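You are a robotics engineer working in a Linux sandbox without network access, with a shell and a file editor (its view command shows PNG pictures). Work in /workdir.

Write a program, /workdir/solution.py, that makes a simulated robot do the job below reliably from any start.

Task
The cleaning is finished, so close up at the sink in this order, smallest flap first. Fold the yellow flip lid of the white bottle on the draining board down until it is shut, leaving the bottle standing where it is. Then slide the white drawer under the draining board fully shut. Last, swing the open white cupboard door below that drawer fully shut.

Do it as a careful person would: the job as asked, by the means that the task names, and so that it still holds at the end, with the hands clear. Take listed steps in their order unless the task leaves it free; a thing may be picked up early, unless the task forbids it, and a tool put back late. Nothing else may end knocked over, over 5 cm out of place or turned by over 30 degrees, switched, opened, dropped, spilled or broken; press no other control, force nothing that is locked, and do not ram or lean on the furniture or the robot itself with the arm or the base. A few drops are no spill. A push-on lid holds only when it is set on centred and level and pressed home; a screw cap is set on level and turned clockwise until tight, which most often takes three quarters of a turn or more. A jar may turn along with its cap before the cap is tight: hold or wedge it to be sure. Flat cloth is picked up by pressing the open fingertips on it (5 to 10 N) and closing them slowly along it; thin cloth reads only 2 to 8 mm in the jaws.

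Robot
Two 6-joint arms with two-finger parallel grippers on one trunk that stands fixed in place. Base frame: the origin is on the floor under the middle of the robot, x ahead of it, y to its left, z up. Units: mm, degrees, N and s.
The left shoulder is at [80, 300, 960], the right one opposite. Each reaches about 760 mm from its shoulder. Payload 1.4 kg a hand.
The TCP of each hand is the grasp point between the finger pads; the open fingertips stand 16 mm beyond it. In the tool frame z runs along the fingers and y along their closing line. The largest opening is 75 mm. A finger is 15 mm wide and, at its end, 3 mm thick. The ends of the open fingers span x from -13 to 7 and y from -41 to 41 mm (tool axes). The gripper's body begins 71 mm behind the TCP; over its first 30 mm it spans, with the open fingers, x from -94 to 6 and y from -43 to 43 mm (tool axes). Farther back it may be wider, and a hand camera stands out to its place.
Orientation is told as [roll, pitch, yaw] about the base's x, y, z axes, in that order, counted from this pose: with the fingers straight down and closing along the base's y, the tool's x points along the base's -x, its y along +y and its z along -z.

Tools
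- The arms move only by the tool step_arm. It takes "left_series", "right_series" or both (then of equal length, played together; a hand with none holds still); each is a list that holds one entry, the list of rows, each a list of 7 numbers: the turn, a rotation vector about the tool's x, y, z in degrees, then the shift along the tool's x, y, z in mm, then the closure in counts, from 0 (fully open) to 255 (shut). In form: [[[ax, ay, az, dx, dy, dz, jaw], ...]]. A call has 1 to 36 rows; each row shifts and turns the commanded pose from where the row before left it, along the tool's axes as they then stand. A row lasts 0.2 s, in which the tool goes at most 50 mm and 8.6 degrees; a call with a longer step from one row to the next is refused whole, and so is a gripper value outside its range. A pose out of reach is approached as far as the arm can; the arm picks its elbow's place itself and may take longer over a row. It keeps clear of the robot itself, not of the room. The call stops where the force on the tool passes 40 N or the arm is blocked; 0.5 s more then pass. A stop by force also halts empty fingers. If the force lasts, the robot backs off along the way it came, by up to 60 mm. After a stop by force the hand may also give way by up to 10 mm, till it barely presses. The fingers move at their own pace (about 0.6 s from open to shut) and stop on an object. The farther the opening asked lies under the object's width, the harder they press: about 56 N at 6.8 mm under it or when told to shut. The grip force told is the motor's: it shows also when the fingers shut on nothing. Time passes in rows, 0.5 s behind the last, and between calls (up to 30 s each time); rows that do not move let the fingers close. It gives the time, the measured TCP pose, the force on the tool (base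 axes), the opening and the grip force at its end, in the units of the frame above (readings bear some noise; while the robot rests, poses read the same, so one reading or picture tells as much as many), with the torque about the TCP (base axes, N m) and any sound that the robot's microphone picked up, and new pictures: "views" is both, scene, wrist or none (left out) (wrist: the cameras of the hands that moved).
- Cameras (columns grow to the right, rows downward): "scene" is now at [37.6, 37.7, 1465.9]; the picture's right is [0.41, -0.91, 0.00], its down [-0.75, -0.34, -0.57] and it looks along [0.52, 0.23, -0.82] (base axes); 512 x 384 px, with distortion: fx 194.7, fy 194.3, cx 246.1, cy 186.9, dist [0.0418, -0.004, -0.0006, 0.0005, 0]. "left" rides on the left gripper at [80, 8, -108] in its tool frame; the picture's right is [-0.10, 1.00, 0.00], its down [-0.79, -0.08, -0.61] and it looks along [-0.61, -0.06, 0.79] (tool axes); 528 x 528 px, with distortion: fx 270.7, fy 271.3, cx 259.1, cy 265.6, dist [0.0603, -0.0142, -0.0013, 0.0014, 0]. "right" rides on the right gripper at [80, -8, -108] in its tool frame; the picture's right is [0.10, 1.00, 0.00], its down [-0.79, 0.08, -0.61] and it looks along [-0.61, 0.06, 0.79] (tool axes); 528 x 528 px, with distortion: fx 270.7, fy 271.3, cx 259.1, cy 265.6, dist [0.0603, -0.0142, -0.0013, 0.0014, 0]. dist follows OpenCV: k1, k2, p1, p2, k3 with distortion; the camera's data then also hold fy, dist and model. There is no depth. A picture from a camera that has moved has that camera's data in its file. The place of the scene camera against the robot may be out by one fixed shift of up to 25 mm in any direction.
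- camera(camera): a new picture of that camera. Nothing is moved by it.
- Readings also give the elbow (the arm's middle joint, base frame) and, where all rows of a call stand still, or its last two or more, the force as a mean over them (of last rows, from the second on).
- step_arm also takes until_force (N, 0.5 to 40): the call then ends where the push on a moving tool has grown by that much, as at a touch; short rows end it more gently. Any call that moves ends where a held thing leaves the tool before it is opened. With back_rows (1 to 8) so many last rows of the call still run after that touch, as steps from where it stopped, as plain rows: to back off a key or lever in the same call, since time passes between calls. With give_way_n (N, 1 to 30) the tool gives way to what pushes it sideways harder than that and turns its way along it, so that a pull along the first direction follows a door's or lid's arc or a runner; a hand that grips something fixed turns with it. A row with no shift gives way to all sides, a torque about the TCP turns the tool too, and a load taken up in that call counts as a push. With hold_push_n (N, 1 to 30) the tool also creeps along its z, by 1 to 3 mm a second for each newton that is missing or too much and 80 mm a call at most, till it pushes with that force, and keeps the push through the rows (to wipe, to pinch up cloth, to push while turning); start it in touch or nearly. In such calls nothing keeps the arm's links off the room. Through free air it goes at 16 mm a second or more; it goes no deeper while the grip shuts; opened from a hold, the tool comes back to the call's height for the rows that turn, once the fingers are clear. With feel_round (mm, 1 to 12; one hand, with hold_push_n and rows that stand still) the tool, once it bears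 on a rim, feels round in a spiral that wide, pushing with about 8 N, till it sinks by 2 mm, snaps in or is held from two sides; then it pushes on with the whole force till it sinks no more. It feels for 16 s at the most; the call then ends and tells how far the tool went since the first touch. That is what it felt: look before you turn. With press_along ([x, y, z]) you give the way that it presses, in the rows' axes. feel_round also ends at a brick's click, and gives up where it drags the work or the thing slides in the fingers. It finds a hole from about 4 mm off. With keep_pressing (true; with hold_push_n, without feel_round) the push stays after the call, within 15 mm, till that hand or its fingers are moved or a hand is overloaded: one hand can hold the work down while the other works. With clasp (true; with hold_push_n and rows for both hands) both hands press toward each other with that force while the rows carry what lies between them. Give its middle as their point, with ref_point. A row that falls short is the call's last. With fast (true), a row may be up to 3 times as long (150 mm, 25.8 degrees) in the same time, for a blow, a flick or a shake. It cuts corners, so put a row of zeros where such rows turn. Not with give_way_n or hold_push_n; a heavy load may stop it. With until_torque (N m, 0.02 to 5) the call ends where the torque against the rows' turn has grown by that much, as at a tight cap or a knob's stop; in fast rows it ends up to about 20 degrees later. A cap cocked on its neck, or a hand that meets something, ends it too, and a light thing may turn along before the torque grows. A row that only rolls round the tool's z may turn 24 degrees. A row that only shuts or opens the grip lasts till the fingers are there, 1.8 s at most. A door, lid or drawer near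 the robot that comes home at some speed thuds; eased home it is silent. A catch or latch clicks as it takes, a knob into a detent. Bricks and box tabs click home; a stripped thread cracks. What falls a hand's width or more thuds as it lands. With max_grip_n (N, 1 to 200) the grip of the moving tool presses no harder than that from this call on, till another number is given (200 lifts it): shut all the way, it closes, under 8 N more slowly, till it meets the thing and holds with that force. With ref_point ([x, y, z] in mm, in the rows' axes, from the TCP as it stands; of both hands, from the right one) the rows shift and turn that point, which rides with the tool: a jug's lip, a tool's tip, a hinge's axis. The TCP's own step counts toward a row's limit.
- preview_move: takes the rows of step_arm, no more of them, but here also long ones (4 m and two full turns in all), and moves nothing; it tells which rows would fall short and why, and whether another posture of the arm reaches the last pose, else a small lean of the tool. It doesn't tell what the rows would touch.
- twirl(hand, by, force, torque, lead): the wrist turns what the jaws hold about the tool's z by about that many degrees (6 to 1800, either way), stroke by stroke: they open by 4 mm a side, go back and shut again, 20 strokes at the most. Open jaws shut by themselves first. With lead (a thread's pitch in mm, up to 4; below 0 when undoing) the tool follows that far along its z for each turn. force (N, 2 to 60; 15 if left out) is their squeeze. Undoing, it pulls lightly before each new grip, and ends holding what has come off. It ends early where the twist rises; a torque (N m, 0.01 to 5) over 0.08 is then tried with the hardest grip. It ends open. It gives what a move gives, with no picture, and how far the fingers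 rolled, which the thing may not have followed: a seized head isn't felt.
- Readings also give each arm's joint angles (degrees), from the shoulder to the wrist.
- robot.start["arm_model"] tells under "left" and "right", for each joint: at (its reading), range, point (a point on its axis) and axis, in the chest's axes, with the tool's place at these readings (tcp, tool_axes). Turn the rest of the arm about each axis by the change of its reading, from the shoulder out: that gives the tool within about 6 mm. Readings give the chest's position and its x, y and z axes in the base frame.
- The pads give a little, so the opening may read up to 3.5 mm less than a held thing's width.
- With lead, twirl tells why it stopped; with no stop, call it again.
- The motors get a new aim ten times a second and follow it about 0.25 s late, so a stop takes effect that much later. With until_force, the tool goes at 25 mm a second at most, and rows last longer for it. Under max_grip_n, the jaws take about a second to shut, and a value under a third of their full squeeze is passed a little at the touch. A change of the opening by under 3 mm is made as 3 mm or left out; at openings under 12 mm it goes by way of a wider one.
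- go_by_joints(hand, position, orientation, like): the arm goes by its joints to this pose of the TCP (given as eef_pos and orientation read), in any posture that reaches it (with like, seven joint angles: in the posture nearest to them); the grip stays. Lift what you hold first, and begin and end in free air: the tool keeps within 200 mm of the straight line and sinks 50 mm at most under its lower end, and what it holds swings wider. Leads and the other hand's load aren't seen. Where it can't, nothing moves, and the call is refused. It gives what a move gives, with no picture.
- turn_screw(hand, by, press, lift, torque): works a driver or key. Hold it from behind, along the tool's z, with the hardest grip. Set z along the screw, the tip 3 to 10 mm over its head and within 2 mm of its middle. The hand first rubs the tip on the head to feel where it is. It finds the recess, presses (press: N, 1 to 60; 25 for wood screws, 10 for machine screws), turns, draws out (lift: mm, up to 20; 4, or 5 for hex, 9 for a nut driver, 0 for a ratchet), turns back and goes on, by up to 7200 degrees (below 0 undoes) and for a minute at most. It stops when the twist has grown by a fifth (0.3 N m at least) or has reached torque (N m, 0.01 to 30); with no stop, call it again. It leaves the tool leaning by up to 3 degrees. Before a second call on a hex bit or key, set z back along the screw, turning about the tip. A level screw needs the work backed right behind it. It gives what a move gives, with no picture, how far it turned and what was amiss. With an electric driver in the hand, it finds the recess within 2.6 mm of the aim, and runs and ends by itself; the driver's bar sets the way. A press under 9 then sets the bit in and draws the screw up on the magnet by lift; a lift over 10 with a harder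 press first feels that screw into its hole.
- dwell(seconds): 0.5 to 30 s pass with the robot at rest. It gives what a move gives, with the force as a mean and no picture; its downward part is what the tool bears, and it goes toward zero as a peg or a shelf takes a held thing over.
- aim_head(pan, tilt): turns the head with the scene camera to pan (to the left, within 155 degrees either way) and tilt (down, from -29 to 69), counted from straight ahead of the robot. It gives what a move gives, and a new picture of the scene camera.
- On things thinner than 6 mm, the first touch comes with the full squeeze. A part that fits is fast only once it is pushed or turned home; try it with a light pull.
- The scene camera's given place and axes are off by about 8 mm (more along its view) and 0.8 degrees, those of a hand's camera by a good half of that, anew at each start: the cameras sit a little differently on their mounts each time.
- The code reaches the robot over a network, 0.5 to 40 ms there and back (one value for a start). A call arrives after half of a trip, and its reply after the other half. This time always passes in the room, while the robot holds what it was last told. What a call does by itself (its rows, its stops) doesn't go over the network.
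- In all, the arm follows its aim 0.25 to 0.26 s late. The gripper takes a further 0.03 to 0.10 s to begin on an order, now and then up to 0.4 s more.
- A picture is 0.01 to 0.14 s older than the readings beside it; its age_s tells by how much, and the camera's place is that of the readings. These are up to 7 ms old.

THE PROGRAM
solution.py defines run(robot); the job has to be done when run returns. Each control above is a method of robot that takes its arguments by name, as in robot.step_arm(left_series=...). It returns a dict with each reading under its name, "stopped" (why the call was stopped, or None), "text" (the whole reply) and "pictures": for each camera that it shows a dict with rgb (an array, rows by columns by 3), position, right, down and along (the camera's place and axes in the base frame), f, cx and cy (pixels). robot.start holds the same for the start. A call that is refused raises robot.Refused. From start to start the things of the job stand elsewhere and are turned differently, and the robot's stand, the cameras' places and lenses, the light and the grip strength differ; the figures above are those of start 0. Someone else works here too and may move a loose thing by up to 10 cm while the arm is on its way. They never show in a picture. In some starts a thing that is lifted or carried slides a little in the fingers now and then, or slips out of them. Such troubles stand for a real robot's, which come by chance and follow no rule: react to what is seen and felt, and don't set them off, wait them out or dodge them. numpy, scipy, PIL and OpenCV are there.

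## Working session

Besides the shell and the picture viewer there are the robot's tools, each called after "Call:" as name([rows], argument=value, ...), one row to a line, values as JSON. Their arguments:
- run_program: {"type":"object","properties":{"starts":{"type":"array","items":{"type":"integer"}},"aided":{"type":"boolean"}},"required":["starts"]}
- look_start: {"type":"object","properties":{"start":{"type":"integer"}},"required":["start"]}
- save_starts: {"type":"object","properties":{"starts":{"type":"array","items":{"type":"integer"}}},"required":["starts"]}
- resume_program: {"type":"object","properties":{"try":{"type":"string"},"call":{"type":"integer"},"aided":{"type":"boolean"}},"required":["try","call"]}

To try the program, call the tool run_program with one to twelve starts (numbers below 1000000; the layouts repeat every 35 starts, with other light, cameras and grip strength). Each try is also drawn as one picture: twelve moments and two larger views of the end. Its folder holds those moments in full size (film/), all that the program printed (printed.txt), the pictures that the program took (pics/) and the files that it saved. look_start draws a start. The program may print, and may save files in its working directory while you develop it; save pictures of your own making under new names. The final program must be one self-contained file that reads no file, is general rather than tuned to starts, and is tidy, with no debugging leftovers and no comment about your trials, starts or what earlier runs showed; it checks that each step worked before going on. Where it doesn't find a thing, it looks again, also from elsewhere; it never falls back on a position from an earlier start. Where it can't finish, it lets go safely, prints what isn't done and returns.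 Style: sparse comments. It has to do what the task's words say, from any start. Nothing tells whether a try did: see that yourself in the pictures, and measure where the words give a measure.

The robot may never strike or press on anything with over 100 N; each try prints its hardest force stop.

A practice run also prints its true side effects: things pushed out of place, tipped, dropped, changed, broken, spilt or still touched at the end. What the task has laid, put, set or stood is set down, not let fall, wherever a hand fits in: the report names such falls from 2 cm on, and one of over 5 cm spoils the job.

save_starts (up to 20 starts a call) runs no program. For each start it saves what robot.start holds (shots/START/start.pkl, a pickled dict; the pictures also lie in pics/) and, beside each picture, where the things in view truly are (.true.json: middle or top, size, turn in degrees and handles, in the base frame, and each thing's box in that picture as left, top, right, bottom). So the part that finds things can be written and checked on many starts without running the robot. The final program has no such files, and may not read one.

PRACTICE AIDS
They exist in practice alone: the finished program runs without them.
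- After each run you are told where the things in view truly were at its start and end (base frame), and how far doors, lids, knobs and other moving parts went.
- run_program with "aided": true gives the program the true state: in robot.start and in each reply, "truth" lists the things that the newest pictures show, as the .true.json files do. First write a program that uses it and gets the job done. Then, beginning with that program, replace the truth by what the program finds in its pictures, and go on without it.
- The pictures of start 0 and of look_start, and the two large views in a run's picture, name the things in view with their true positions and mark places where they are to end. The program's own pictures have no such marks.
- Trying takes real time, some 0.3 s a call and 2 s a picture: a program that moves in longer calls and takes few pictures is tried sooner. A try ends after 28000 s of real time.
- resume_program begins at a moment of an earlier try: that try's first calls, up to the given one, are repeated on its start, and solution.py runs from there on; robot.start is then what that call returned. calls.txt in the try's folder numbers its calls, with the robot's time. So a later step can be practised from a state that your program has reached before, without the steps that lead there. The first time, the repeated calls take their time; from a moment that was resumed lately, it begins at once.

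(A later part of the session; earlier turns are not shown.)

Call:
run_program(starts=[36,37,38,39,40,41,42,44,46,47,48,49], aided=true)

```text
start 36: the program ran to its end; ended at 118 s after 61 calls; force stops 0; side effects: none; picture: runs/020_start36/film.png
truly, at the start (base frame, mm): cream cleaner flip lid middle [694.0, -96.0, 1085.0], turned to 100.0 degrees (shut 0.0, open 150.0); sink drawer middle [666.0, -154.0, 734.0], slid to 60.0 (shut 0.0, open 334.0); sink left door middle [558.0, -33.0, 390.0], turned to 20.0 degrees (shut 0.0, open 95.0); dish brush middle [642.0, -270.0, 724.0], turned 135.0 degrees; cream cleaner middle [713.0, -76.0, 962.0], turned 135.0 degrees; bike cleaner middle [787.0, -255.0, 1001.0], turned -145.0 degrees; chain oil middle [781.0, -435.0, 970.0], turned -145.0 degrees; sink middle door middle [314.0, -375.0, 467.0], turned to 0.0 degrees (shut 0.0, open 95.0); bike cleaner trigger middle [769.0, -230.0, 1096.0], turned to -0.0 degrees (shut 0.0, open 22.0)
truly, at the end (base frame, mm): cream cleaner flip lid middle [713.0, -76.0, 1069.0], turned to -0.0 degrees (shut 0.0, open 150.0); sink drawer middle [709.0, -196.0, 734.0], slid to 0.0 (shut 0.0, open 334.0); sink left door middle [600.0, -89.0, 390.0], turned to 0.0 degrees (shut 0.0, open 95.0); hot tap middle [502.0, -762.0, 915.0], turned to -0.0 degrees (shut 0.0, open 120.0)
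truly, parts that move: cream cleaner flip lid turns from 0 (shut) to 150 (open) degrees: 100 at the start, -0 to 100 on the way, -0 at the end; sink drawer slides from 0 (shut) to 334 (open) mm: 60 at the start, -0 to 60 on the way, 0 at the end; sink left door turns from 0 (shut) to 95 (open) degrees: 20 at the start, -0 to 20 on the way, 0 at the end; sink middle door turns from 0 (shut) to 95 (open) degrees: 0 at the start, 0 to 0 on the way, 0 at the end; bike cleaner trigger turns from 0 (shut) to 22 (open) degrees: -0 at the start, -0 to -0 on the way, -0 at the end; tap spout turns from -65 (shut) to 15 (open) degrees: 0 at the start, 0 to 0 on the way, 0 at the end; hot tap turns from 0 (shut) to 120 (open) degrees: -0 at the start, -0 to -0 on the way, -0 at the end; cold tap turns from 0 (shut) to 120 (open) degrees: 0 at the start, 0 to 0 on the way, 0 at the end
[100.0, 60.0, 20.0, [713.0, -76.0, 962.0]]
     settle [ 4.7  0.6 -2.9]
     settle [-0.5 -0.1  1. ]
 look [ 723.2  -78.6 1055.7] hd 89.44 ang 99.89 mis 0.53 pad [-60.4   0.2  21.4] dip 11.07 tilt [-2.3  0.5  0.6] [100.0, 60.0, 20.0, [713.0, -76.0, 962.0]]
 look [ 722.5  -75.1 1056.5] hd 92.38 ang 28.55 mis 1.09 pad [ 1.7 -4.9 24.2] dip 10.99 tilt [-2.   0.5  0.7] [28.8, 60.0, 20.0, [713.0, -76.0, 962.0]]
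     settle [-1.1  2.  -4.4]
     settle [-0.   0.2  4.7]
     settle [-0.  -0.3  4. ]
     settle [-0.2  0.   0.7]
 look [ 721.6  -75.3 1055.3] hd 91.42 ang 6.93 mis 0.68 pad [11.9 -2.1 14.8] dip 10.77 tilt [-2.   0.4  0.6] [5.1, 60.0, 20.0, [713.0, -76.0, 962.0]]
press 8  [12.8 -1.2 13.9]
 look [ 722.1  -74.9 1055.2] hd 90.77 ang 7.0 mis 0.7 pad [11.6 -1.9 14.6] dip 10.35 tilt [-2.1  0.4  0.7] [5.1, 60.0, 20.0, [713.0, -76.0, 962.0]]
press 12  [12.8 -2.8 14.1]
 look [ 723.1  -74.6 1055.6] hd 90.57 ang 6.65 mis 0.83 pad [12.  -1.6 14.2] dip 10.6 tilt [-2.1  0.5  0.7] [5.0, 60.0, 20.0, [713.0, -76.0, 962.0]]
press 16 click [12.8 -0.8 11.9]
 look [ 719.8  -77.4 1059.8] hd 90.28 ang 0.62 mis 0.7 pad [-10.  121.7  33. ] dip 13.79 tilt [-1.1  1.3  1. ] [-0.0, 60.0, 20.0, [713.0, -76.0, 962.0]]
   travel right [ 3.4 -3.2  3. ]
unit None [119, 41, 47, 30]
unit (array([743.9,  46.5]), -44.8, 63.0, 21.0) [176, 51, 69, 56]
head shift [ 4.8 10.1 -0. ] [748.7  56.6   0. ]
   travel left [0.8 1.7 3. ]
push drawer left [-65. 760.   0.   0.   0.] 0
   main [-15.6 -64.2 769.6] [-5.5 -1.1  3.3] thud [-0.0, 0.1, 20.0, [713.0, -76.0, 962.0]]
   8 [ -9.9 -63.3 767.7] [-8.8 -3.4  4.7] thud [-0.0, -0.0, 20.0, [713.0, -76.0, 962.0]]
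   step 2 stopped in row 2 (left hand): the force on the tool changed by as much as was asked; the commanded pose now lies on the row's line, as far along as the tool got []
   1 [-11.2 -62.4 766.6] [-0.6  0.4 -0.4] thud [-0.0, 0.0, 20.0, [713.0, -76.0, 962.0]]
   travel left [2.9 2.3 2.2]
unit (array([751.7,  53.4]), -44.8, 3.0, 20.75) [171, 43, 68, 61]
   travel right [ 3.7 -2.6  2.5]
push door right [-290.  630.   30.   20.  -40.] 0
   main [ -12.3 -288.6  632.5] [-2.3  0.7  3.4] click [-0.0, 0.0, -0.0, [713.0, -76.0, 962.0]]
   8 [ -12.  -286.9  631.1] [-4.5 -1.8  3.1] click [-0.0, 0.0, -0.0, [713.0, -76.0, 962.0]]
   1 [ -11.6 -284.8  629.7] [-6.6  0.5  0.7] click [-0.0, 0.0, -0.0, [713.0, -76.0, 962.0]]
   travel right [ 1.6 -2.1 -0.9]
unit (array([757.7,  50.7]), -44.8, 3.0, 0.25) [161, 43, 66, 52]
The lid, the drawer and the door are shut.

start 37: the program ran to its end; ended at 113 s after 68 calls; force stops 0; side effects: none; picture: runs/020_start37/film.png
truly, at the start (base frame, mm): cream cleaner flip lid middle [756.0, 223.0, 1085.0], turned to 100.0 degrees (shut 0.0, open 150.0); sink drawer middle [780.0, 163.0, 734.0], slid to 60.0 (shut 0.0, open 334.0); sink left door middle [618.0, 171.0, 390.0], turned to 20.0 degrees (shut 0.0, open 95.0); cream cleaner middle [756.0, 250.0, 962.0], turned -180.0 degrees
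truly, at the end (base frame, mm): cream cleaner flip lid middle [756.0, 250.0, 1069.0], turned to -0.0 degrees (shut 0.0, open 150.0); sink drawer middle [840.0, 163.0, 734.0], slid to -0.0 (shut 0.0, open 334.0); sink left door middle [687.0, 162.0, 390.0], turned to 0.0 degrees (shut 0.0, open 95.0)
truly, parts that move: cream cleaner flip lid turns from 0 (shut) to 150 (open) degrees: 100 at the start, -0 to 100 on the way, -0 at the end; sink drawer slides from 0 (shut) to 334 (open) mm: 60 at the start, -0 to 60 on the way, -0 at the end; sink left door turns from 0 (shut) to 95 (open) degrees: 20 at the start, 0 to 20 on the way, 0 at the end; bike cleaner trigger turns from 0 (shut) to 22 (open) degrees: -0 at the start, -0 to -0 on the way, -0 at the end; glass cleaner trigger turns from 0 (shut) to 22 (open) degrees: -0 at the start, -0 to -0 on the way, -0 at the end; chain oil button slides from 0 (shut) to 4 (open) mm: -0 at the start, -0 to -0 on the way, -0 at the end; sink middle door turns from 0 (shut) to 95 (open) degrees: 0 at the start, 0 to 0 on the way, 0 at the end
3 1.6 4.5] [4.9, 60.0, 20.0, [756.0, 250.0, 962.0]]
     settle [-2.4  4.   6.5]
     settle [-0.9 -3.1  1. ]
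     settle [-0.  -1.6  2.2]
     settle [ 0.6 -0.7  2.8]
     settle [ 0.5 -0.2 -3.5]
     settle [ 0.4 -0.1 -3.6]
 look [ 751.   251.9 1068.5] hd 90.61 ang 4.9 mis 0.98 pad [15.  -1.9 13.7] dip 13.0 tilt [1.1 1.8 4.4] [4.8, 60.0, 20.0, [756.0, 250.0, 962.0]]
     settle [ 0.  -3.   3.3]
     settle [ 0.7  0.9 -5.3]
     settle [ 0.1  1.4 -6.2]
     settle [0.3 0.8 6.2]
     settle [0.5 0.2 2.7]
     settle [ 0.2 -0.3 -3.1]
 look [ 751.1  253.3 1068.5] hd 92.48 ang 4.68 mis 0.77 pad [10.2 -2.3 13.2] dip 11.97 tilt [1.1 1.8 4.4] [4.7, 60.0, 20.0, [756.0, 250.0, 962.0]]
press 8 click [ 9.5 -1.5 10.8]
 look [ 750.9  251.3 1067.9] hd 92.94 ang 0.41 mis 0.24 pad [  5.  121.5  47.2] dip 12.9 tilt [0.9 1.8 4.6] [-0.0, 60.0, 20.0, [756.0, 250.0, 962.0]]
   travel left [1.9 5.6 0.7]
unit (array([689.2, 377.5]), 0.2, 58.5, 20.25) [182, 59, 70, 52]
head shift [-12.7 -12.5   0. ] [676.5 365.    0. ]
   travel left [1.1 4.  2. ]
push drawer left [-335.  780.  -15.   10.   80.] 0
   main [ -16.4 -333.2  786.7] [-3.9  2.7  2.1] thud [-0.0, 0.3, 20.0, [756.0, 250.0, 962.0]]
   8 [  -9.9 -335.5  787.4] [-5.1  2.9  3.4] thud [-0.0, 0.3, 20.0, [756.0, 250.0, 962.0]]
   1 [  -5.3 -336.4  786.8] [-11.4   4.3   5.5] thud [-0.0, -0.0, 20.0, [756.0, 250.0, 962.0]]
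   step 2 stopped in row 2 (left hand): the force on the tool changed by as much as was asked; the commanded pose now lies on the row's line, as far along as the tool got []
   -6 [  -5.2 -335.7  787.7] [-1.1  0.1  0.2] thud [-0.0, -0.0, 20.0, [756.0, 250.0, 962.0]]
   travel left [-1.4  2.5 -1.2]
unit (array([676.5, 365.1]), 0.2, 1.5, 20.25) [173, 61, 57, 55]
   travel left [2.9 0.6 3.6]
push door left [-170.  600.  -15.   30.   80.] 0
   main [ -10.7 -170.   608.6] [-3.8  1.8  4.8] click [-0.0, -0.0, 0.0, [756.0, 250.0, 962.0]]
   8 [  -4.5 -170.   607.8] [-6.3  1.5  6.9] click [-0.0, -0.0, -0.0, [756.0, 250.0, 962.0]]
   1 [  -3.9 -170.7  602.2] [-10.9   1.5   8.5] click [-0.0, -0.0, -0.0, [756.0, 250.0, 962.0]]
   step 2 stopped in row 2 (left hand): the force on the tool changed by as much as was asked; the commanded pose now lies on the row's line, as far along as the tool got []
   -6 [  -4.  -171.2  598.8] [0.2 0.8 0.9] click [-0.0, -0.0, 0.0, [756.0, 250.0, 962.0]]
   travel left [ 2.5  4.6 -0.1]
unit (array([675.4, 363.6]), 0.2, -4.5, 3.75) [172, 62, 59, 52]
The lid, the drawer and the door are shut.

start 38: the program ran to its end; ended at 107 s after 69 calls; force stops 0; side effects: none; picture: runs/020_start38/film.png
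truly, at the start (base frame, mm): cream cleaner flip lid middle [538.0, 480.0, 1085.0], turned to 100.0 degrees (shut 0.0, open 150.0); sink drawer middle [578.0, 384.0, 734.0], slid to 60.0 (shut 0.0, open 334.0); sink left door middle [457.0, 275.0, 390.0], turned to 20.0 degrees (shut 0.0, open 95.0); sink plug middle [433.0, 408.0, 719.0], turned -135.0 degrees; cream cleaner middle [519.0, 499.0, 962.0], turned -135.0 degrees; dish brush middle [695.0, 359.0, 724.0], turned -135.0 degrees; glass cleaner trigger middle [570.0, 630.0, 1016.0], turned to -0.0 degrees (shut 0.0, open 22.0); glass cleaner middle [595.0, 648.0, 961.0], turned -55.0 degrees; bike cleaner middle [698.0, 573.0, 1001.0], turned -55.0 degrees; bike cleaner trigger middle [673.0, 556.0, 1096.0], turned to -0.0 degrees (shut 0.0, open 22.0)
truly, at the end (base frame, mm): cream cleaner flip lid middle [538.0, 480.0, 1085.0], turned to 100.0 degrees (shut 0.0, open 150.0); sink drawer middle [578.0, 384.0, 734.0], slid to 60.0 (shut 0.0, open 334.0); sink left door middle [457.0, 275.0, 390.0], turned to 20.0 degrees (shut 0.0, open 95.0); cream cleaner middle [519.0, 499.0, 962.0], turned -135.0 degrees; descaler spray trigger middle [168.0, 856.0, 1062.0], turned to -0.0 degrees (shut 0.0, open 22.0); descaler spray middle [193.0, 873.0, 1000.0], turned -55.0 degrees; dresser right drawer middle [273.0, 781.0, 750.0], slid to 0.0 (shut 0.0, open 322.0); glass cleaner trigger middle [570.0, 630.0, 1016.0], turned to -0.0 degrees (shut 0.0, open 22.0)
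truly, parts that move: cream cleaner flip lid turns from 0 (shut) to 150 (open) degrees: 100 at the start, 100 to 100 on the way, 100 at the end; sink drawer slides from 0 (shut) to 334 (open) mm: 60 at the start, 60 to 60 on the way, 60 at the end; sink left door turns from 0 (shut) to 95 (open) degrees: 20 at the start, 20 to 20 on the way, 20 at the end; glass cleaner trigger turns from 0 (shut) to 22 (open) degrees: -0 at the start, -0 to -0 on the way, -0 at the end; bike cleaner trigger turns from 0 (shut) to 22 (open) degrees: -0 at the start, -0 to -0 on the way, -0 at the end; descaler spray trigger turns from 0 (shut) to 22 (open) degrees: -0 at the start, -0 to -0 on the way, -0 at the end; dresser right drawer slides from 0 (shut) to 322 (open) mm: 0 at the start, 0 to 0 on the way, 0 at the end; chain oil button slides from 0 (shut) to 4 (open) mm: -0 at the start, -0 to -0 on the way, -0 at the end
.38 93.82 0.15
   travel left [-0.7  2.7  3. ]
plan left slant -80.0 dip 12.0 0.0
calib [-7.9 -2.8  2.5]
 look [ 525.9  499.8 1061.1] hd 61.16 ang 99.56 mis 0.95 pad [-59.  131.4  65.8] dip 11.29 tilt [-1.  -0.1  0.8] [100.0, 60.0, 20.0, [519.0, 499.0, 962.0]]
   travel left [-2.5 -0.4 -3.2]
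plan left slant -80.0 dip 12.0 0.0
 look [ 526.3  502.7 1061.2] hd 89.69 ang 99.8 mis 1.4 pad [-38.9  74.7  27.8] dip 12.1 tilt [-0.6  0.   0.9] [100.0, 60.0, 20.0, [519.0, 499.0, 962.0]]
     settle [3.4 1.4 2. ]
     settle [-1.2  0.3 -2.4]
     settle [-1.2 -0.6 -2.3]
     settle [-1.4 -0.5 -2.6]
     settle [ 0.2 -0.3  2.8]
     settle [0.1 0.2 2.7]
Setback: the hand does not see the bottle's cap
Setback: the hand does not see the bottle's cap
   travel left [-0.2  0.  -2. ]
unit (array([369.8, 474.1]), 45.1, 61.5, 20.5) [196, 68, 73, 55]
unit (array([369.8, 474.1]), 45.1, 61.5, 20.5) [197, 68, 71, 57]
 cap [ 526.   512.5 1064. ] 72.41 93.85 0.15
   travel left [-1.1  0.6  3.4]
plan left slant -80.0 dip 12.0 0.0
 look [ 525.5  499.7 1061.1] hd 61.55 ang 98.83 mis 0.95 pad [-58.9 129.9  66.6] dip 11.15 tilt [-0.9 -0.   0.7] [100.0, 60.0, 20.0, [519.0, 499.0, 962.0]]
   travel left [-4.6 -0.7 -2. ]
plan left slant -80.0 dip 12.0 0.0
 look [ 527.4  503.9 1062.1] hd 89.77 ang 100.49 mis 1.48 pad [-37.9  78.3  28.1] dip 12.48 tilt [-0.6  0.   0.9] [100.0, 60.0, 20.0, [519.0, 499.0, 962.0]]
     settle [3.6 2.5 2.1]
     settle [-0.7 -0.2 -1.6]
Setback: the hand does not see the bottle's cap
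Setback: the hand does not see the bottle's cap
   travel left [ 1.   0.8 -2.7]
unit (array([369.5, 475.2]), 45.1, 63.0, 20.5) [188, 68, 68, 52]
unit (array([369.5, 475.2]), 45.1, 63.0, 20.5) [190, 68, 68, 53]
 cap [ 526.1  512.5 1064. ] 72.54 93.57 0.16
   travel left [-0.6  1.5  4.4]
plan left slant -80.0 dip 12.0 0.0
 look [ 526.   499.8 1061.5] hd 61.74 ang 99.8 mis 0.82 pad [-57.6 129.7  68.1] dip 11.08 tilt [-0.9 -0.1  0.8] [100.0, 60.0, 20.0, [519.0, 499.0, 962.0]]
   travel left [-3.8 -2.2 -3. ]
plan left slant -80.0 dip 12.0 0.0
 look [ 525.1  501.7 1061.2] hd 90.59 ang 99.91 mis 1.31 pad [-39.2  75.5  28.6] dip 12.1 tilt [-0.6 -0.   0.9] [100.0, 60.0, 20.0, [519.0, 499.0, 962.0]]
     settle [3.7 2.7 3.5]
     settle [-1.7 -0.2 -3.8]
     settle [-1.8 -0.5 -3.7]
     settle [-0.4 -0.5  1.6]
Setback: the hand does not see the bottle's cap
Setback: the hand does not see the bottle's cap
   travel left [ 2.1 -0.2 -4.2]
Not shut: the bottle's lid, the drawer, the cupboard door

start 39: the program ran to its end; ended at 121 s after 69 calls; force stops 0; side effects: none; picture: runs/020_start39/film.png
truly, at the start (base frame, mm): cream cleaner flip lid middle [634.0, 455.0, 1085.0], turned to 100.0 degrees (shut 0.0, open 150.0); sink drawer middle [578.0, 313.0, 734.0], slid to 60.0 (shut 0.0, open 334.0); sink left door middle [457.0, 204.0, 390.0], turned to 20.0 degrees (shut 0.0, open 95.0); sink plug middle [433.0, 338.0, 719.0], turned -135.0 degrees; cream cleaner middle [615.0, 474.0, 962.0], turned -135.0 degrees; dish brush middle [695.0, 288.0, 724.0], turned -135.0 degrees; glass cleaner trigger middle [666.0, 605.0, 1016.0], turned to -0.0 degrees (shut 0.0, open 22.0); glass cleaner middle [691.0, 622.0, 961.0], turned -55.0 degrees
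truly, at the end (base frame, mm): cream cleaner flip lid middle [615.0, 474.0, 1069.0], turned to -0.0 degrees (shut 0.0, open 150.0); sink drawer middle [620.0, 355.0, 734.0], slid to 0.0 (shut 0.0, open 334.0); sink left door middle [513.0, 247.0, 390.0], turned to 0.0 degrees (shut 0.0, open 95.0); descaler spray middle [193.0, 802.0, 1000.0], turned -55.0 degrees; dresser right drawer middle [273.0, 710.0, 750.0], slid to 0.0 (shut 0.0, open 322.0); cream cleaner middle [615.0, 474.0, 962.0], turned -135.0 degrees; steel pot lid middle [513.0, 760.0, 911.0], turned -135.0 degrees
truly, parts that move: cream cleaner flip lid turns from 0 (shut) to 150 (open) degrees: 100 at the start, -0 to 100 on the way, -0 at the end; sink drawer slides from 0 (shut) to 334 (open) mm: 60 at the start, -0 to 60 on the way, 0 at the end; sink left door turns from 0 (shut) to 95 (open) degrees: 20 at the start, 0 to 20 on the way, 0 at the end; glass cleaner trigger turns from 0 (shut) to 22 (open) degrees: -0 at the start, -0 to -0 on the way, -0 at the end; descaler spray trigger turns from 0 (shut) to 22 (open) degrees: -0 at the start, -0 to -0 on the way, -0 at the end; dresser right drawer slides from 0 (shut) to 322 (open) mm: 0 at the start, 0 to 0 on the way, 0 at the end; bike cleaner trigger turns from 0 (shut) to 22 (open) degrees: -0 at the start, -0 to -0 on the way, -0 at the end; chain oil button slides from 0 (shut) to 4 (open) mm: -0 at the start, -0 to -0 on the way, -0 at the end
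[-0.1  0.9  0. ] [5.2, 60.0, 20.0, [615.0, 474.0, 962.0]]
press 12  [12.8 -1.3 11.6]
 look [ 609.6  463.5 1069.7] hd 91.59 ang 5.03 mis 0.77 pad [11.8 -1.2 11.3] dip 12.15 tilt [-0.1  0.9 -0. ] [5.1, 60.0, 20.0, [615.0, 474.0, 962.0]]
press 16  [12.4 -1.2 11.6]
 look [ 609.8  462.9 1069.5] hd 91.51 ang 4.69 mis 0.69 pad [12.4 -1.2 11.4] dip 12.49 tilt [-0.1  0.9  0. ] [5.2, 60.0, 20.0, [615.0, 474.0, 962.0]]
press 20  [13.5 -2.  11.7]
 look [ 609.1  463.7 1069.2] hd 91.33 ang 4.63 mis 0.75 pad [12.1 -1.6 11.8] dip 12.54 tilt [-0.   0.9  0. ] [5.1, 60.0, 20.0, [615.0, 474.0, 962.0]]
press 24  [11.5 -1.2 11.5]
 look [ 609.4  464.2 1069. ] hd 91.6 ang 4.91 mis 0.78 pad [11.7 -1.4 11.7] dip 12.2 tilt [-0.1  0.9 -0. ] [5.1, 60.0, 20.0, [615.0, 474.0, 962.0]]
press 28 click [10.5 -0.   9.9]
 look [ 610.9  462.3 1068.2] hd 90.55 ang 0.15 mis 0.46 pad [ -5.5 121.5  45.8] dip 12.77 tilt [-0.5  0.5  0.2] [-0.0, 60.0, 20.0, [615.0, 474.0, 962.0]]
   travel left [2.6 4.  2.5]
unit (array([344., 383.]), 45.0, 61.5, 20.5) [182, 72, 67, 43]
head shift [18.2 -4.   0. ] [362.1 379.    0. ]
   travel right [-0.2 -2.   2.1]
push drawer right [-335.  780.  -15.   10.   80.] 0
   main [ -14.7 -337.1  789.7] [-7.5  0.4  5.6] thud [-0.0, 0.3, 20.0, [615.0, 474.0, 962.0]]
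   8 [  -8.1 -337.4  789. ] [-5.   1.1  3.7] thud [-0.0, 0.3, 20.0, [615.0, 474.0, 962.0]]
   1 [  -1.2 -336.7  789.2] [-5.1  0.6  3.8] thud [-0.0, 0.3, 20.0, [615.0, 474.0, 962.0]]
   step 2 stopped in row 2 (right hand): the force on the tool changed by as much as was asked; the commanded pose now lies on the row's line, as far along as the tool got []
   -6 [  -0.7 -337.5  789.6] [ 0.5 -0.1  0.1] thud [-0.0, 0.0, 20.0, [615.0, 474.0, 962.0]]
   travel right [ 2.  -2.6 -1.1]
unit (array([363.2, 377.9]), 45.0, -3.0, 20.5) [180, 72, 62, 46]
   travel left [-1.2  6.9 -2.5]
push door left [-210.  630.    0.   20.   80.] 0
   main [ -12.1 -207.1  629.9] [-0.6  2.3  1.9] click [-0.0, 0.0, 0.0, [615.0, 474.0, 962.0]]
   8 [  -4.7 -207.2  632.7] [-0.6  0.3  1.6] click [-0.0, 0.0, 0.0, [615.0, 474.0, 962.0]]
   1 [   0.5 -206.9  632.7] [-2.5  4.   5.3] click [-0.0, 0.0, -0.0, [615.0, 474.0, 962.0]]
   -6 [   1.1 -206.7  632.3] [-6.4  1.9  4.7] click [-0.0, 0.0, -0.0, [615.0, 474.0, 962.0]]
   -13 [   1.9 -206.2  632.5] [-10.    2.    5.3] click [-0.0, 0.0, -0.0, [615.0, 474.0, 962.0]]
   travel left [1.4 5.8 4.5]
unit (array([362.9, 378.2]), 44.9, -4.5, 2.0) [186, 72, 60, 53]
The lid, the drawer and the door are shut.

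start 40: the program ran to its end; ended at 112 s after 64 calls; force stops 0; side effects: none; picture: runs/020_start40/film.png
truly, at the start (base frame, mm): cream cleaner flip lid middle [612.0, 503.0, 1085.0], turned to 100.0 degrees (shut 0.0, open 150.0); sink drawer middle [578.0, 384.0, 734.0], slid to 60.0 (shut 0.0, open 334.0); sink left door middle [457.0, 275.0, 390.0], turned to 20.0 degrees (shut 0.0, open 95.0); sink plug middle [433.0, 408.0, 719.0], turned -135.0 degrees; cream cleaner middle [593.0, 522.0, 962.0], turned -135.0 degrees; dish brush middle [695.0, 359.0, 724.0], turned -135.0 degrees; glass cleaner trigger middle [644.0, 653.0, 1016.0], turned to -0.0 degrees (shut 0.0, open 22.0)
truly, at the end (base frame, mm): cream cleaner flip lid middle [592.0, 522.0, 1069.0], turned to -0.0 degrees (shut 0.0, open 150.0); sink drawer middle [620.0, 426.0, 734.0], slid to 0.0 (shut 0.0, open 334.0); sink left door middle [513.0, 318.0, 390.0], turned to 0.0 degrees (shut 0.0, open 95.0); descaler spray trigger middle [168.0, 856.0, 1062.0], turned to -0.0 degrees (shut 0.0, open 22.0); dresser right drawer middle [273.0, 781.0, 750.0], slid to 0.0 (shut 0.0, open 322.0); descaler spray middle [193.0, 873.0, 1000.0], turned -55.0 degrees; cream cleaner middle [593.0, 522.0, 962.0], turned -135.0 degrees
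truly, parts that move: cream cleaner flip lid turns from 0 (shut) to 150 (open) degrees: 100 at the start, -0 to 100 on the way, -0 at the end; sink drawer slides from 0 (shut) to 334 (open) mm: 60 at the start, -0 to 60 on the way, 0 at the end; sink left door turns from 0 (shut) to 95 (open) degrees: 20 at the start, 0 to 20 on the way, 0 at the end; glass cleaner trigger turns from 0 (shut) to 22 (open) degrees: -0 at the start, -0 to -0 on the way, -0 at the end; descaler spray trigger turns from 0 (shut) to 22 (open) degrees: -0 at the start, -0 to -0 on the way, -0 at the end; dresser right drawer slides from 0 (shut) to 322 (open) mm: 0 at the start, 0 to 0 on the way, 0 at the end; bike cleaner trigger turns from 0 (shut) to 22 (open) degrees: -0 at the start, -0 to -0 on the way, -0 at the end; chain oil button slides from 0 (shut) to 4 (open) mm: -0 at the start, -0 to -0 on the way, -0 at the end
mis 0.65 pad [-0.4 -1.1 13.2] dip 15.41 tilt [4.4 0.7 1.1] [5.2, 60.0, 20.0, [593.0, 522.0, 962.0]]
     settle [-3.5  1.6  5.1]
     settle [-0.3 -0.3 -2.1]
     settle [ 0.2 -0.2  1.5]
 look [ 575.4  515.  1079.3] hd 92.64 ang 4.75 mis 0.74 pad [11.4 -2.6 14.3] dip 14.71 tilt [4.3 0.7 1. ] [5.1, 60.0, 20.0, [593.0, 522.0, 962.0]]
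press 8  [12.4 -2.8 13.9]
 look [ 575.4  515.6 1078.9] hd 92.77 ang 4.54 mis 0.6 pad [11.7 -2.2 14.2] dip 14.42 tilt [4.4 0.6 1.1] [5.1, 60.0, 20.0, [592.0, 522.0, 962.0]]
press 12  [11.7 -2.2 14.4]
 look [ 575.2  514.6 1078.9] hd 93.06 ang 4.85 mis 0.88 pad [11.8 -2.7 14.4] dip 14.35 tilt [4.3 0.6 1.1] [5.1, 60.0, 20.0, [593.0, 522.0, 962.0]]
press 16  [12.1 -2.7 14.4]
 look [ 575.1  514.6 1079. ] hd 93.02 ang 4.58 mis 0.87 pad [11.6 -2.7 14.4] dip 14.21 tilt [4.3 0.6 1.1] [5.1, 60.0, 20.0, [593.0, 522.0, 962.0]]
press 20 click [10.9 -2.2 11.9]
 look [ 576.8  513.7 1077.8] hd 91.8 ang -0.5 mis 0.25 pad [ -7.7 121.1  52.8] dip 14.6 tilt [3.6 0.5 1.6] [-0.0, 60.0, 20.0, [593.0, 522.0, 962.0]]
   travel left [0.7 3.4 2.6]
unit (array([359.5, 478.7]), 44.3, 61.5, 20.25) [200, 71, 79, 49]
head shift [ -9.6 -24.3   0. ] [349.8 454.4   0. ]
   travel left [ 1.3 -5.2  4.1]
push drawer left [-335.  780.  -15.   10.   80.] 0
   main [ -16.3 -334.5  784.1] [-1.7  3.2  2.8] thud [-0.0, 0.3, 20.0, [593.0, 522.0, 962.0]]
   8 [  -9.8 -335.1  785.3] [-2.   2.8  3. ] thud [-0.0, 0.3, 20.0, [593.0, 522.0, 962.0]]
   1 [  -5.4 -335.6  784.9] [-3.1  3.7  3. ] thud [-0.0, 0.1, 20.0, [593.0, 522.0, 962.0]]
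   -6 [  -4.7 -336.   784.6] [-6.6  2.   1.9] thud [-0.0, -0.0, 20.0, [593.0, 522.0, 962.0]]
   -13 [  -3.8 -336.9  783.7] [-10.3   6.7   5.2] thud [-0.0, -0.0, 20.0, [593.0, 522.0, 962.0]]
   travel left [2.1 2.5 2.5]
unit (array([347.8, 454.4]), 44.3, 1.5, 20.5) [195, 72, 74, 49]
   travel left [ 2.2 -2.5  4.5]
push door left [-290.  630.    0.   20.   40.] 0
   main [ -16. -294.  636.] [-1.6  0.3  1.2] click [-0.0, 0.0, 0.0, [593.0, 522.0, 962.0]]
   8 [  -8.9 -290.6  635.9] [-1.9  2.5  2.9] click [-0.0, 0.0, 0.0, [593.0, 522.0, 962.0]]
   1 [  -2.  -289.9  635.6] [-2.2  2.7  3.1] click [-0.0, 0.0, 0.0, [593.0, 522.0, 962.0]]
   -6 [  -0.6 -289.6  634.6] [-5.9  4.3  5.1] click [-0.0, 0.0, -0.0, [593.0, 522.0, 962.0]]
   -13 [   0.7 -290.   633.7] [-8.2  4.5  4.1] click [-0.0, 0.0, -0.0, [593.0, 522.0, 962.0]]
   travel left [1.2 1.7 4.6]
unit (array([349.8, 454.4]), 44.3, -1.5, 2.0) [194, 72, 68, 54]
The lid, the drawer and the door are shut.

start 41: the program ran to its end; ended at 108 s after 58 calls; force stops 0; side effects: none; picture: runs/020_start41/film.png
truly, at the start (base frame, mm): cream cleaner flip lid middle [701.0, -103.0, 1085.0], turned to 100.0 degrees (shut 0.0, open 150.0); sink drawer middle [666.0, -154.0, 734.0], slid to 60.0 (shut 0.0, open 334.0); sink left door middle [558.0, -33.0, 390.0], turned to 20.0 degrees (shut 0.0, open 95.0); dish brush middle [642.0, -270.0, 724.0], turned 135.0 degrees; cream cleaner middle [721.0, -84.0, 962.0], turned 135.0 degrees; bike cleaner middle [795.0, -263.0, 1001.0], turned -145.0 degrees; chain oil middle [781.0, -435.0, 970.0], turned -145.0 degrees; sink middle door middle [314.0, -375.0, 467.0], turned to 0.0 degrees (shut 0.0, open 95.0); bike cleaner trigger middle [777.0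, -238.0, 1096.0], turned to -0.0 degrees (shut 0.0, open 22.0)
truly, at the end (base frame, mm): cream cleaner flip lid middle [721.0, -84.0, 1069.0], turned to -0.0 degrees (shut 0.0, open 150.0); sink drawer middle [709.0, -196.0, 734.0], slid to 0.0 (shut 0.0, open 334.0); sink left door middle [600.0, -89.0, 390.0], turned to -0.0 degrees (shut 0.0, open 95.0); tap spout middle [394.0, -784.0, 1055.0], turned to 0.0 degrees (shut -65.0, open 15.0); hot tap middle [502.0, -762.0, 915.0], turned to -0.0 degrees (shut 0.0, open 120.0); cold tap middle [416.0, -848.0, 915.0], turned to 0.0 degrees (shut 0.0, open 120.0)
truly, parts that move: cream cleaner flip lid turns from 0 (shut) to 150 (open) degrees: 100 at the start, -0 to 100 on the way, -0 at the end; sink drawer slides from 0 (shut) to 334 (open) mm: 60 at the start, 0 to 60 on the way, 0 at the end; sink left door turns from 0 (shut) to 95 (open) degrees: 20 at the start, 0 to 20 on the way, -0 at the end; sink middle door turns from 0 (shut) to 95 (open) degrees: 0 at the start, 0 to 0 on the way, 0 at the end; bike cleaner trigger turns from 0 (shut) to 22 (open) degrees: -0 at the start, -0 to -0 on the way, -0 at the end; tap spout turns from -65 (shut) to 15 (open) degrees: 0 at the start, 0 to 0 on the way, 0 at the end; hot tap turns from 0 (shut) to 120 (open) degrees: -0 at the start, -0 to -0 on the way, -0 at the end; glass cleaner trigger turns from 0 (shut) to 22 (open) degrees: -0 at the start, -0 to -0 on the way, -0 at the end
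0 dip 6.0 0.0
 look [ 716.8  -84.4 1068.5] hd 89.25 ang 99.91 mis 0.51 pad [-62.2  48.6  26.3] dip 7.75 tilt [1.8 0.  3.7] [100.0, 60.0, 20.0, [721.0, -84.0, 962.0]]
     settle [-0.5 -2.3 -7.8]
     settle [ 0.3  0.1 -2.1]
     settle [-0.1  0.1  1. ]
 look [ 716.1  -84.1 1069.5] hd 89.4 ang 99.78 mis 0.53 pad [-59.2  -0.3  19.8] dip 7.0 tilt [1.9 0.1 3.8] [100.0, 60.0, 20.0, [721.0, -84.0, 962.0]]
 look [ 717.   -82.1 1068.3] hd 89.36 ang 29.57 mis 0.66 pad [ 1.1 -0.6 24.9] dip 6.48 tilt [ 1.9 -0.1  3.6] [31.0, 60.0, 20.0, [721.0, -84.0, 962.0]]
     settle [ 2.7  1.5 -3.2]
     settle [-1.1 -1.1 -5.4]
     settle [-2.7  0.1  4.9]
     settle [-0.8  0.   5.2]
     settle [ 0.5 -0.1  5.4]
     settle [  2.3  -1.6 -19.5]
 look [ 716.1  -84.2 1068.4] hd 89.61 ang 4.28 mis 0.73 pad [12.5  2.7 13.5] dip 3.42 tilt [1.7 0.2 3.7] [4.6, 60.0, 20.0, [721.0, -84.0, 962.0]]
press 8 click [13.6  3.4 10.4]
 look [ 718.9  -81.5 1066.7] hd 89.51 ang -0.07 mis 0.62 pad [ -1.8 128.7  32.3] dip 4.63 tilt [2.1 0.  3.7] [-0.0, 60.0, 20.0, [721.0, -84.0, 962.0]]
   travel left [ 2.3  0.9 -1.8]
unit (array([726.9,  82.3]), -44.8, 61.5, 20.25) [179, 50, 69, 60]
head shift [ 13.2 -21.1   0. ] [740.1  61.2   0. ]
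   travel left [1.7 0.1 4.5]
push drawer left [-65. 780.   0.   0.   0.] 0
   main [-14.6 -64.2 787.5] [-7.6 -3.   3.9]  [-0.0, 17.5, 20.0, [721.0, -84.0, 962.0]]
   8 [ -6.1 -63.9 787.9] [-8.9 -5.3  5.8] thud [-0.0, 0.2, 20.0, [721.0, -84.0, 962.0]]
   1 [  0.1 -62.6 787.4] [-6.9 -1.5  3.2] thud [-0.0, 0.2, 20.0, [721.0, -84.0, 962.0]]
   step 2 stopped in row 2 (left hand): the force on the tool changed by as much as was asked; the commanded pose now lies on the row's line, as far along as the tool got []
   -6 [  2.4 -60.5 788.3] [ 0.1  0.4 -0.4] thud [-0.0, 0.0, 20.0, [721.0, -84.0, 962.0]]
   travel left [4.  3.3 0.5]
unit (array([740.1,  59.3]), -44.8, 0.0, 20.5) [187, 53, 71, 63]
   travel right [-1.4  3.7  3.9]
push door right [-290.  630.   30.   20.  -40.] 0
   main [ -19.2 -291.8  628.5] [-0.6  1.  -0.1] click [-0.0, 0.0, 0.0, [721.0, -84.0, 962.0]]
   8 [ -12.3 -293.6  628.8] [ 0.1 -0.2  1.3] click [-0.0, 0.0, 0.0, [721.0, -84.0, 962.0]]
   1 [ -11.  -292.7  627.7] [-3.8 -0.8  2.2] click [-0.0, 0.0, -0.0, [721.0, -84.0, 962.0]]
   -6 [ -10.3 -291.5  627. ] [-4.8 -4.2  4.8] click [-0.0, 0.0, -0.0, [721.0, -84.0, 962.0]]
   travel right [-1.6 -2.1  1. ]
unit (array([740.1,  59.2]), -44.8, -1.5, 1.75) [177, 54, 71, 53]
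The lid, the drawer and the door are shut.

start 42: the program ran to its end; ended at 115 s after 64 calls; force stops 0; side effects: none; picture: runs/020_start42/film.png
truly, at the start (base frame, mm): cream cleaner flip lid middle [520.0, 481.0, 1085.0], turned to 100.0 degrees (shut 0.0, open 150.0); sink drawer middle [507.0, 384.0, 734.0], slid to 60.0 (shut 0.0, open 334.0); sink left door middle [387.0, 275.0, 390.0], turned to 20.0 degrees (shut 0.0, open 95.0); sink plug middle [362.0, 408.0, 719.0], turned -135.0 degrees; cream cleaner middle [501.0, 501.0, 962.0], turned -135.0 degrees; dish brush middle [624.0, 359.0, 724.0], turned -135.0 degrees; glass cleaner trigger middle [552.0, 631.0, 1016.0], turned to -0.0 degrees (shut 0.0, open 22.0); glass cleaner middle [577.0, 649.0, 961.0], turned -55.0 degrees; bike cleaner middle [679.0, 575.0, 1001.0], turned -55.0 degrees; bike cleaner trigger middle [654.0, 557.0, 1096.0], turned to -0.0 degrees (shut 0.0, open 22.0); chain oil middle [788.0, 499.0, 970.0], turned -55.0 degrees
truly, at the end (base frame, mm): cream cleaner flip lid middle [500.0, 501.0, 1069.0], turned to -0.0 degrees (shut 0.0, open 150.0); sink drawer middle [550.0, 426.0, 734.0], slid to 0.0 (shut 0.0, open 334.0); sink left door middle [442.0, 318.0, 390.0], turned to 0.0 degrees (shut 0.0, open 95.0); cream cleaner middle [501.0, 501.0, 962.0], turned -135.0 degrees; descaler spray trigger middle [97.0, 856.0, 1062.0], turned to -0.0 degrees (shut 0.0, open 22.0); dresser right drawer middle [203.0, 781.0, 750.0], slid to 0.0 (shut 0.0, open 322.0); descaler spray middle [122.0, 873.0, 1000.0], turned -55.0 degrees; glass cleaner trigger middle [552.0, 631.0, 1016.0], turned to -0.0 degrees (shut 0.0, open 22.0);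 glass cleaner middle [577.0, 649.0, 961.0], turned -55.0 degrees
truly, parts that move: cream cleaner flip lid turns from 0 (shut) to 150 (open) degrees: 100 at the start, -0 to 100 on the way, -0 at the end; sink drawer slides from 0 (shut) to 334 (open) mm: 60 at the start, -0 to 60 on the way, 0 at the end; sink left door turns from 0 (shut) to 95 (open) degrees: 20 at the start, 0 to 20 on the way, 0 at the end; glass cleaner trigger turns from 0 (shut) to 22 (open) degrees: -0 at the start, -0 to -0 on the way, -0 at the end; bike cleaner trigger turns from 0 (shut) to 22 (open) degrees: -0 at the start, -0 to -0 on the way, -0 at the end; descaler spray trigger turns from 0 (shut) to 22 (open) degrees: -0 at the start, -0 to -0 on the way, -0 at the end; dresser right drawer slides from 0 (shut) to 322 (open) mm: 0 at the start, 0 to 0 on the way, 0 at the end; chain oil button slides from 0 (shut) to 4 (open) mm: -0 at the start, -0 to -0 on the way, -0 at the end
 99.82 mis 0.88 pad [-60.5  -0.5  20. ] dip 13.14 tilt [-0.3  1.4  4.6] [100.0, 60.0, 20.0, [501.0, 501.0, 962.0]]
 look [ 497.2  506.2 1066.7] hd 90.29 ang 5.71 mis 0.92 pad [ 1.3 -0.5 13.6] dip 13.27 tilt [-0.   1.6  4.4] [5.2, 60.0, 20.0, [501.0, 501.0, 962.0]]
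     settle [-3.8 -0.7  2.4]
     settle [ 0.2  0.3 -0.6]
 look [ 496.2  503.6 1064.9] hd 91.23 ang 6.3 mis 0.84 pad [10.9 -3.5 15.5] dip 12.57 tilt [-0.1  1.7  4.3] [5.0, 60.0, 20.0, [501.0, 501.0, 962.0]]
press 8  [11.5 -4.  15.4]
 look [ 495.5  503.1 1064.7] hd 92.34 ang 5.99 mis 0.6 pad [10.8 -4.9 15.8] dip 12.33 tilt [-0.1  1.7  4.3] [5.1, 60.0, 20.0, [501.0, 501.0, 962.0]]
     settle [-3.8 -1.8  0.7]
     settle [-0.5 -0.1 -0.1]
 look [ 495.4  503.7 1064.5] hd 92.54 ang 6.17 mis 0.59 pad [11.1 -2.2 16. ] dip 12.14 tilt [-0.   1.7  4.3] [5.0, 60.0, 20.0, [501.0, 501.0, 962.0]]
press 12  [ 9.9 -1.8 15.7]
 look [ 496.2  502.1 1064.5] hd 91.74 ang 6.43 mis 0.57 pad [11.9 -2.4 15.8] dip 11.7 tilt [-0.3  1.8  4.2] [5.0, 60.0, 20.0, [501.0, 501.0, 962.0]]
press 16 click [12.7 -1.8 13.4]
 look [ 497.6  502.7 1063.7] hd 91.1 ang -0.41 mis 0.27 pad [ -6.8 122.7  54.1] dip 12.02 tilt [-1.   0.9  4.8] [-0.0, 60.0, 20.0, [501.0, 501.0, 962.0]]
   travel left [3.  2.4 3.1]
unit (array([264.5, 469.9]), 45.4, 61.5, 20.75) [190, 71, 71, 49]
head shift [26.8 -8.8 -0. ] [291.3 461.1   0. ]
   travel left [-0.  -2.8  4.7]
push drawer left [-335.  760.  -15.   20.   80.] 0
   main [ -17.  -335.4  764.8] [-1.   2.1  3.6] thud [-0.0, 0.1, 20.0, [501.0, 501.0, 962.0]]
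   8 [ -12.  -335.1  764.6] [-4.8  2.6  3.5] thud [-0.0, -0.0, 20.0, [501.0, 501.0, 962.0]]
   1 [ -11.3 -334.7  764.6] [-7.1  2.   4.3] thud [-0.0, -0.0, 20.0, [501.0, 501.0, 962.0]]
   -6 [ -10.6 -334.4  764.1] [-11.    4.3   5.4] thud [-0.0, -0.0, 20.0, [501.0, 501.0, 962.0]]
   travel left [4.2 2.7 4.2]
unit (array([292.4, 460.1]), 45.4, -3.0, 20.5) [193, 72, 70, 51]
   travel left [1.6 0.5 4. ]
push door left [-290.  630.    0.   30.   80.] 0
   main [ -15.9 -292.2  635.9] [-0.7  3.4  3.2] click [-0.0, 0.0, 0.0, [501.0, 501.0, 962.0]]
   8 [ -12.3 -292.   635.8] [-4.2  1.4  3.7] click [-0.0, 0.0, -0.0, [501.0, 501.0, 962.0]]
   1 [ -11.3 -291.5  635.6] [-6.4  1.4  4.8] click [-0.0, 0.0, -0.0, [501.0, 501.0, 962.0]]
   -6 [ -10.5 -291.1  635.7] [-10.6  -0.2   5.1] click [-0.0, 0.0, -0.0, [501.0, 501.0, 962.0]]
   travel left [0.8 2.6 2.6]
unit (array([291.5, 461. ]), 45.3, -4.5, 0.75) [192, 73, 68, 51]
The lid, the drawer and the door are shut.

start 44: the program ran to its end; ended at 153 s after 87 calls; force stops 0; side effects: none; picture: runs/020_start44/film.png
truly, at the start (base frame, mm): cream cleaner flip lid middle [729.0, 173.0, 1085.0], turned to 100.0 degrees (shut 0.0, open 150.0); sink drawer middle [630.0, 113.0, 734.0], slid to 60.0 (shut 0.0, open 334.0); sink left door middle [468.0, 121.0, 390.0], turned to 20.0 degrees (shut 0.0, open 95.0); sink plug middle [545.0, 233.0, 719.0], turned -180.0 degrees; cream cleaner middle [729.0, 200.0, 962.0], turned -180.0 degrees; dish brush middle [695.0, 12.0, 724.0], turned -180.0 degrees; sink middle door middle [537.0, -293.0, 467.0], turned to 0.0 degrees (shut 0.0, open 95.0)
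truly, at the end (base frame, mm): cream cleaner flip lid middle [729.0, 200.0, 1069.0], turned to -0.0 degrees (shut 0.0, open 150.0); sink drawer middle [690.0, 113.0, 734.0], slid to 0.0 (shut 0.0, open 334.0); sink left door middle [537.0, 112.0, 390.0], turned to 0.0 degrees (shut 0.0, open 95.0)
truly, parts that move: cream cleaner flip lid turns from 0 (shut) to 150 (open) degrees: 100 at the start, -0 to 100 on the way, -0 at the end; sink drawer slides from 0 (shut) to 334 (open) mm: 60 at the start, -0 to 60 on the way, 0 at the end; sink left door turns from 0 (shut) to 95 (open) degrees: 20 at the start, 0 to 20 on the way, 0 at the end; sink middle door turns from 0 (shut) to 95 (open) degrees: 0 at the start, 0 to 0 on the way, 0 at the end; bike cleaner trigger turns from 0 (shut) to 22 (open) degrees: -0 at the start, -0 to -0 on the way, -0 at the end; glass cleaner trigger turns from 0 (shut) to 22 (open) degrees: -0 at the start, -0 to -0 on the way, -0 at the end; chain oil button slides from 0 (shut) to 4 (open) mm: -0 at the start, -0 to -0 on the way, -0 at the end
g 5.3 mis 0.93 pad [-3.5 -1.4 12.6] dip 13.83 tilt [2.1 0.3 7.1] [4.7, 60.0, 20.0, [729.0, 200.0, 962.0]]
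     settle [-0.6  5.2  6. ]
     settle [-0.9 -3.1  4.6]
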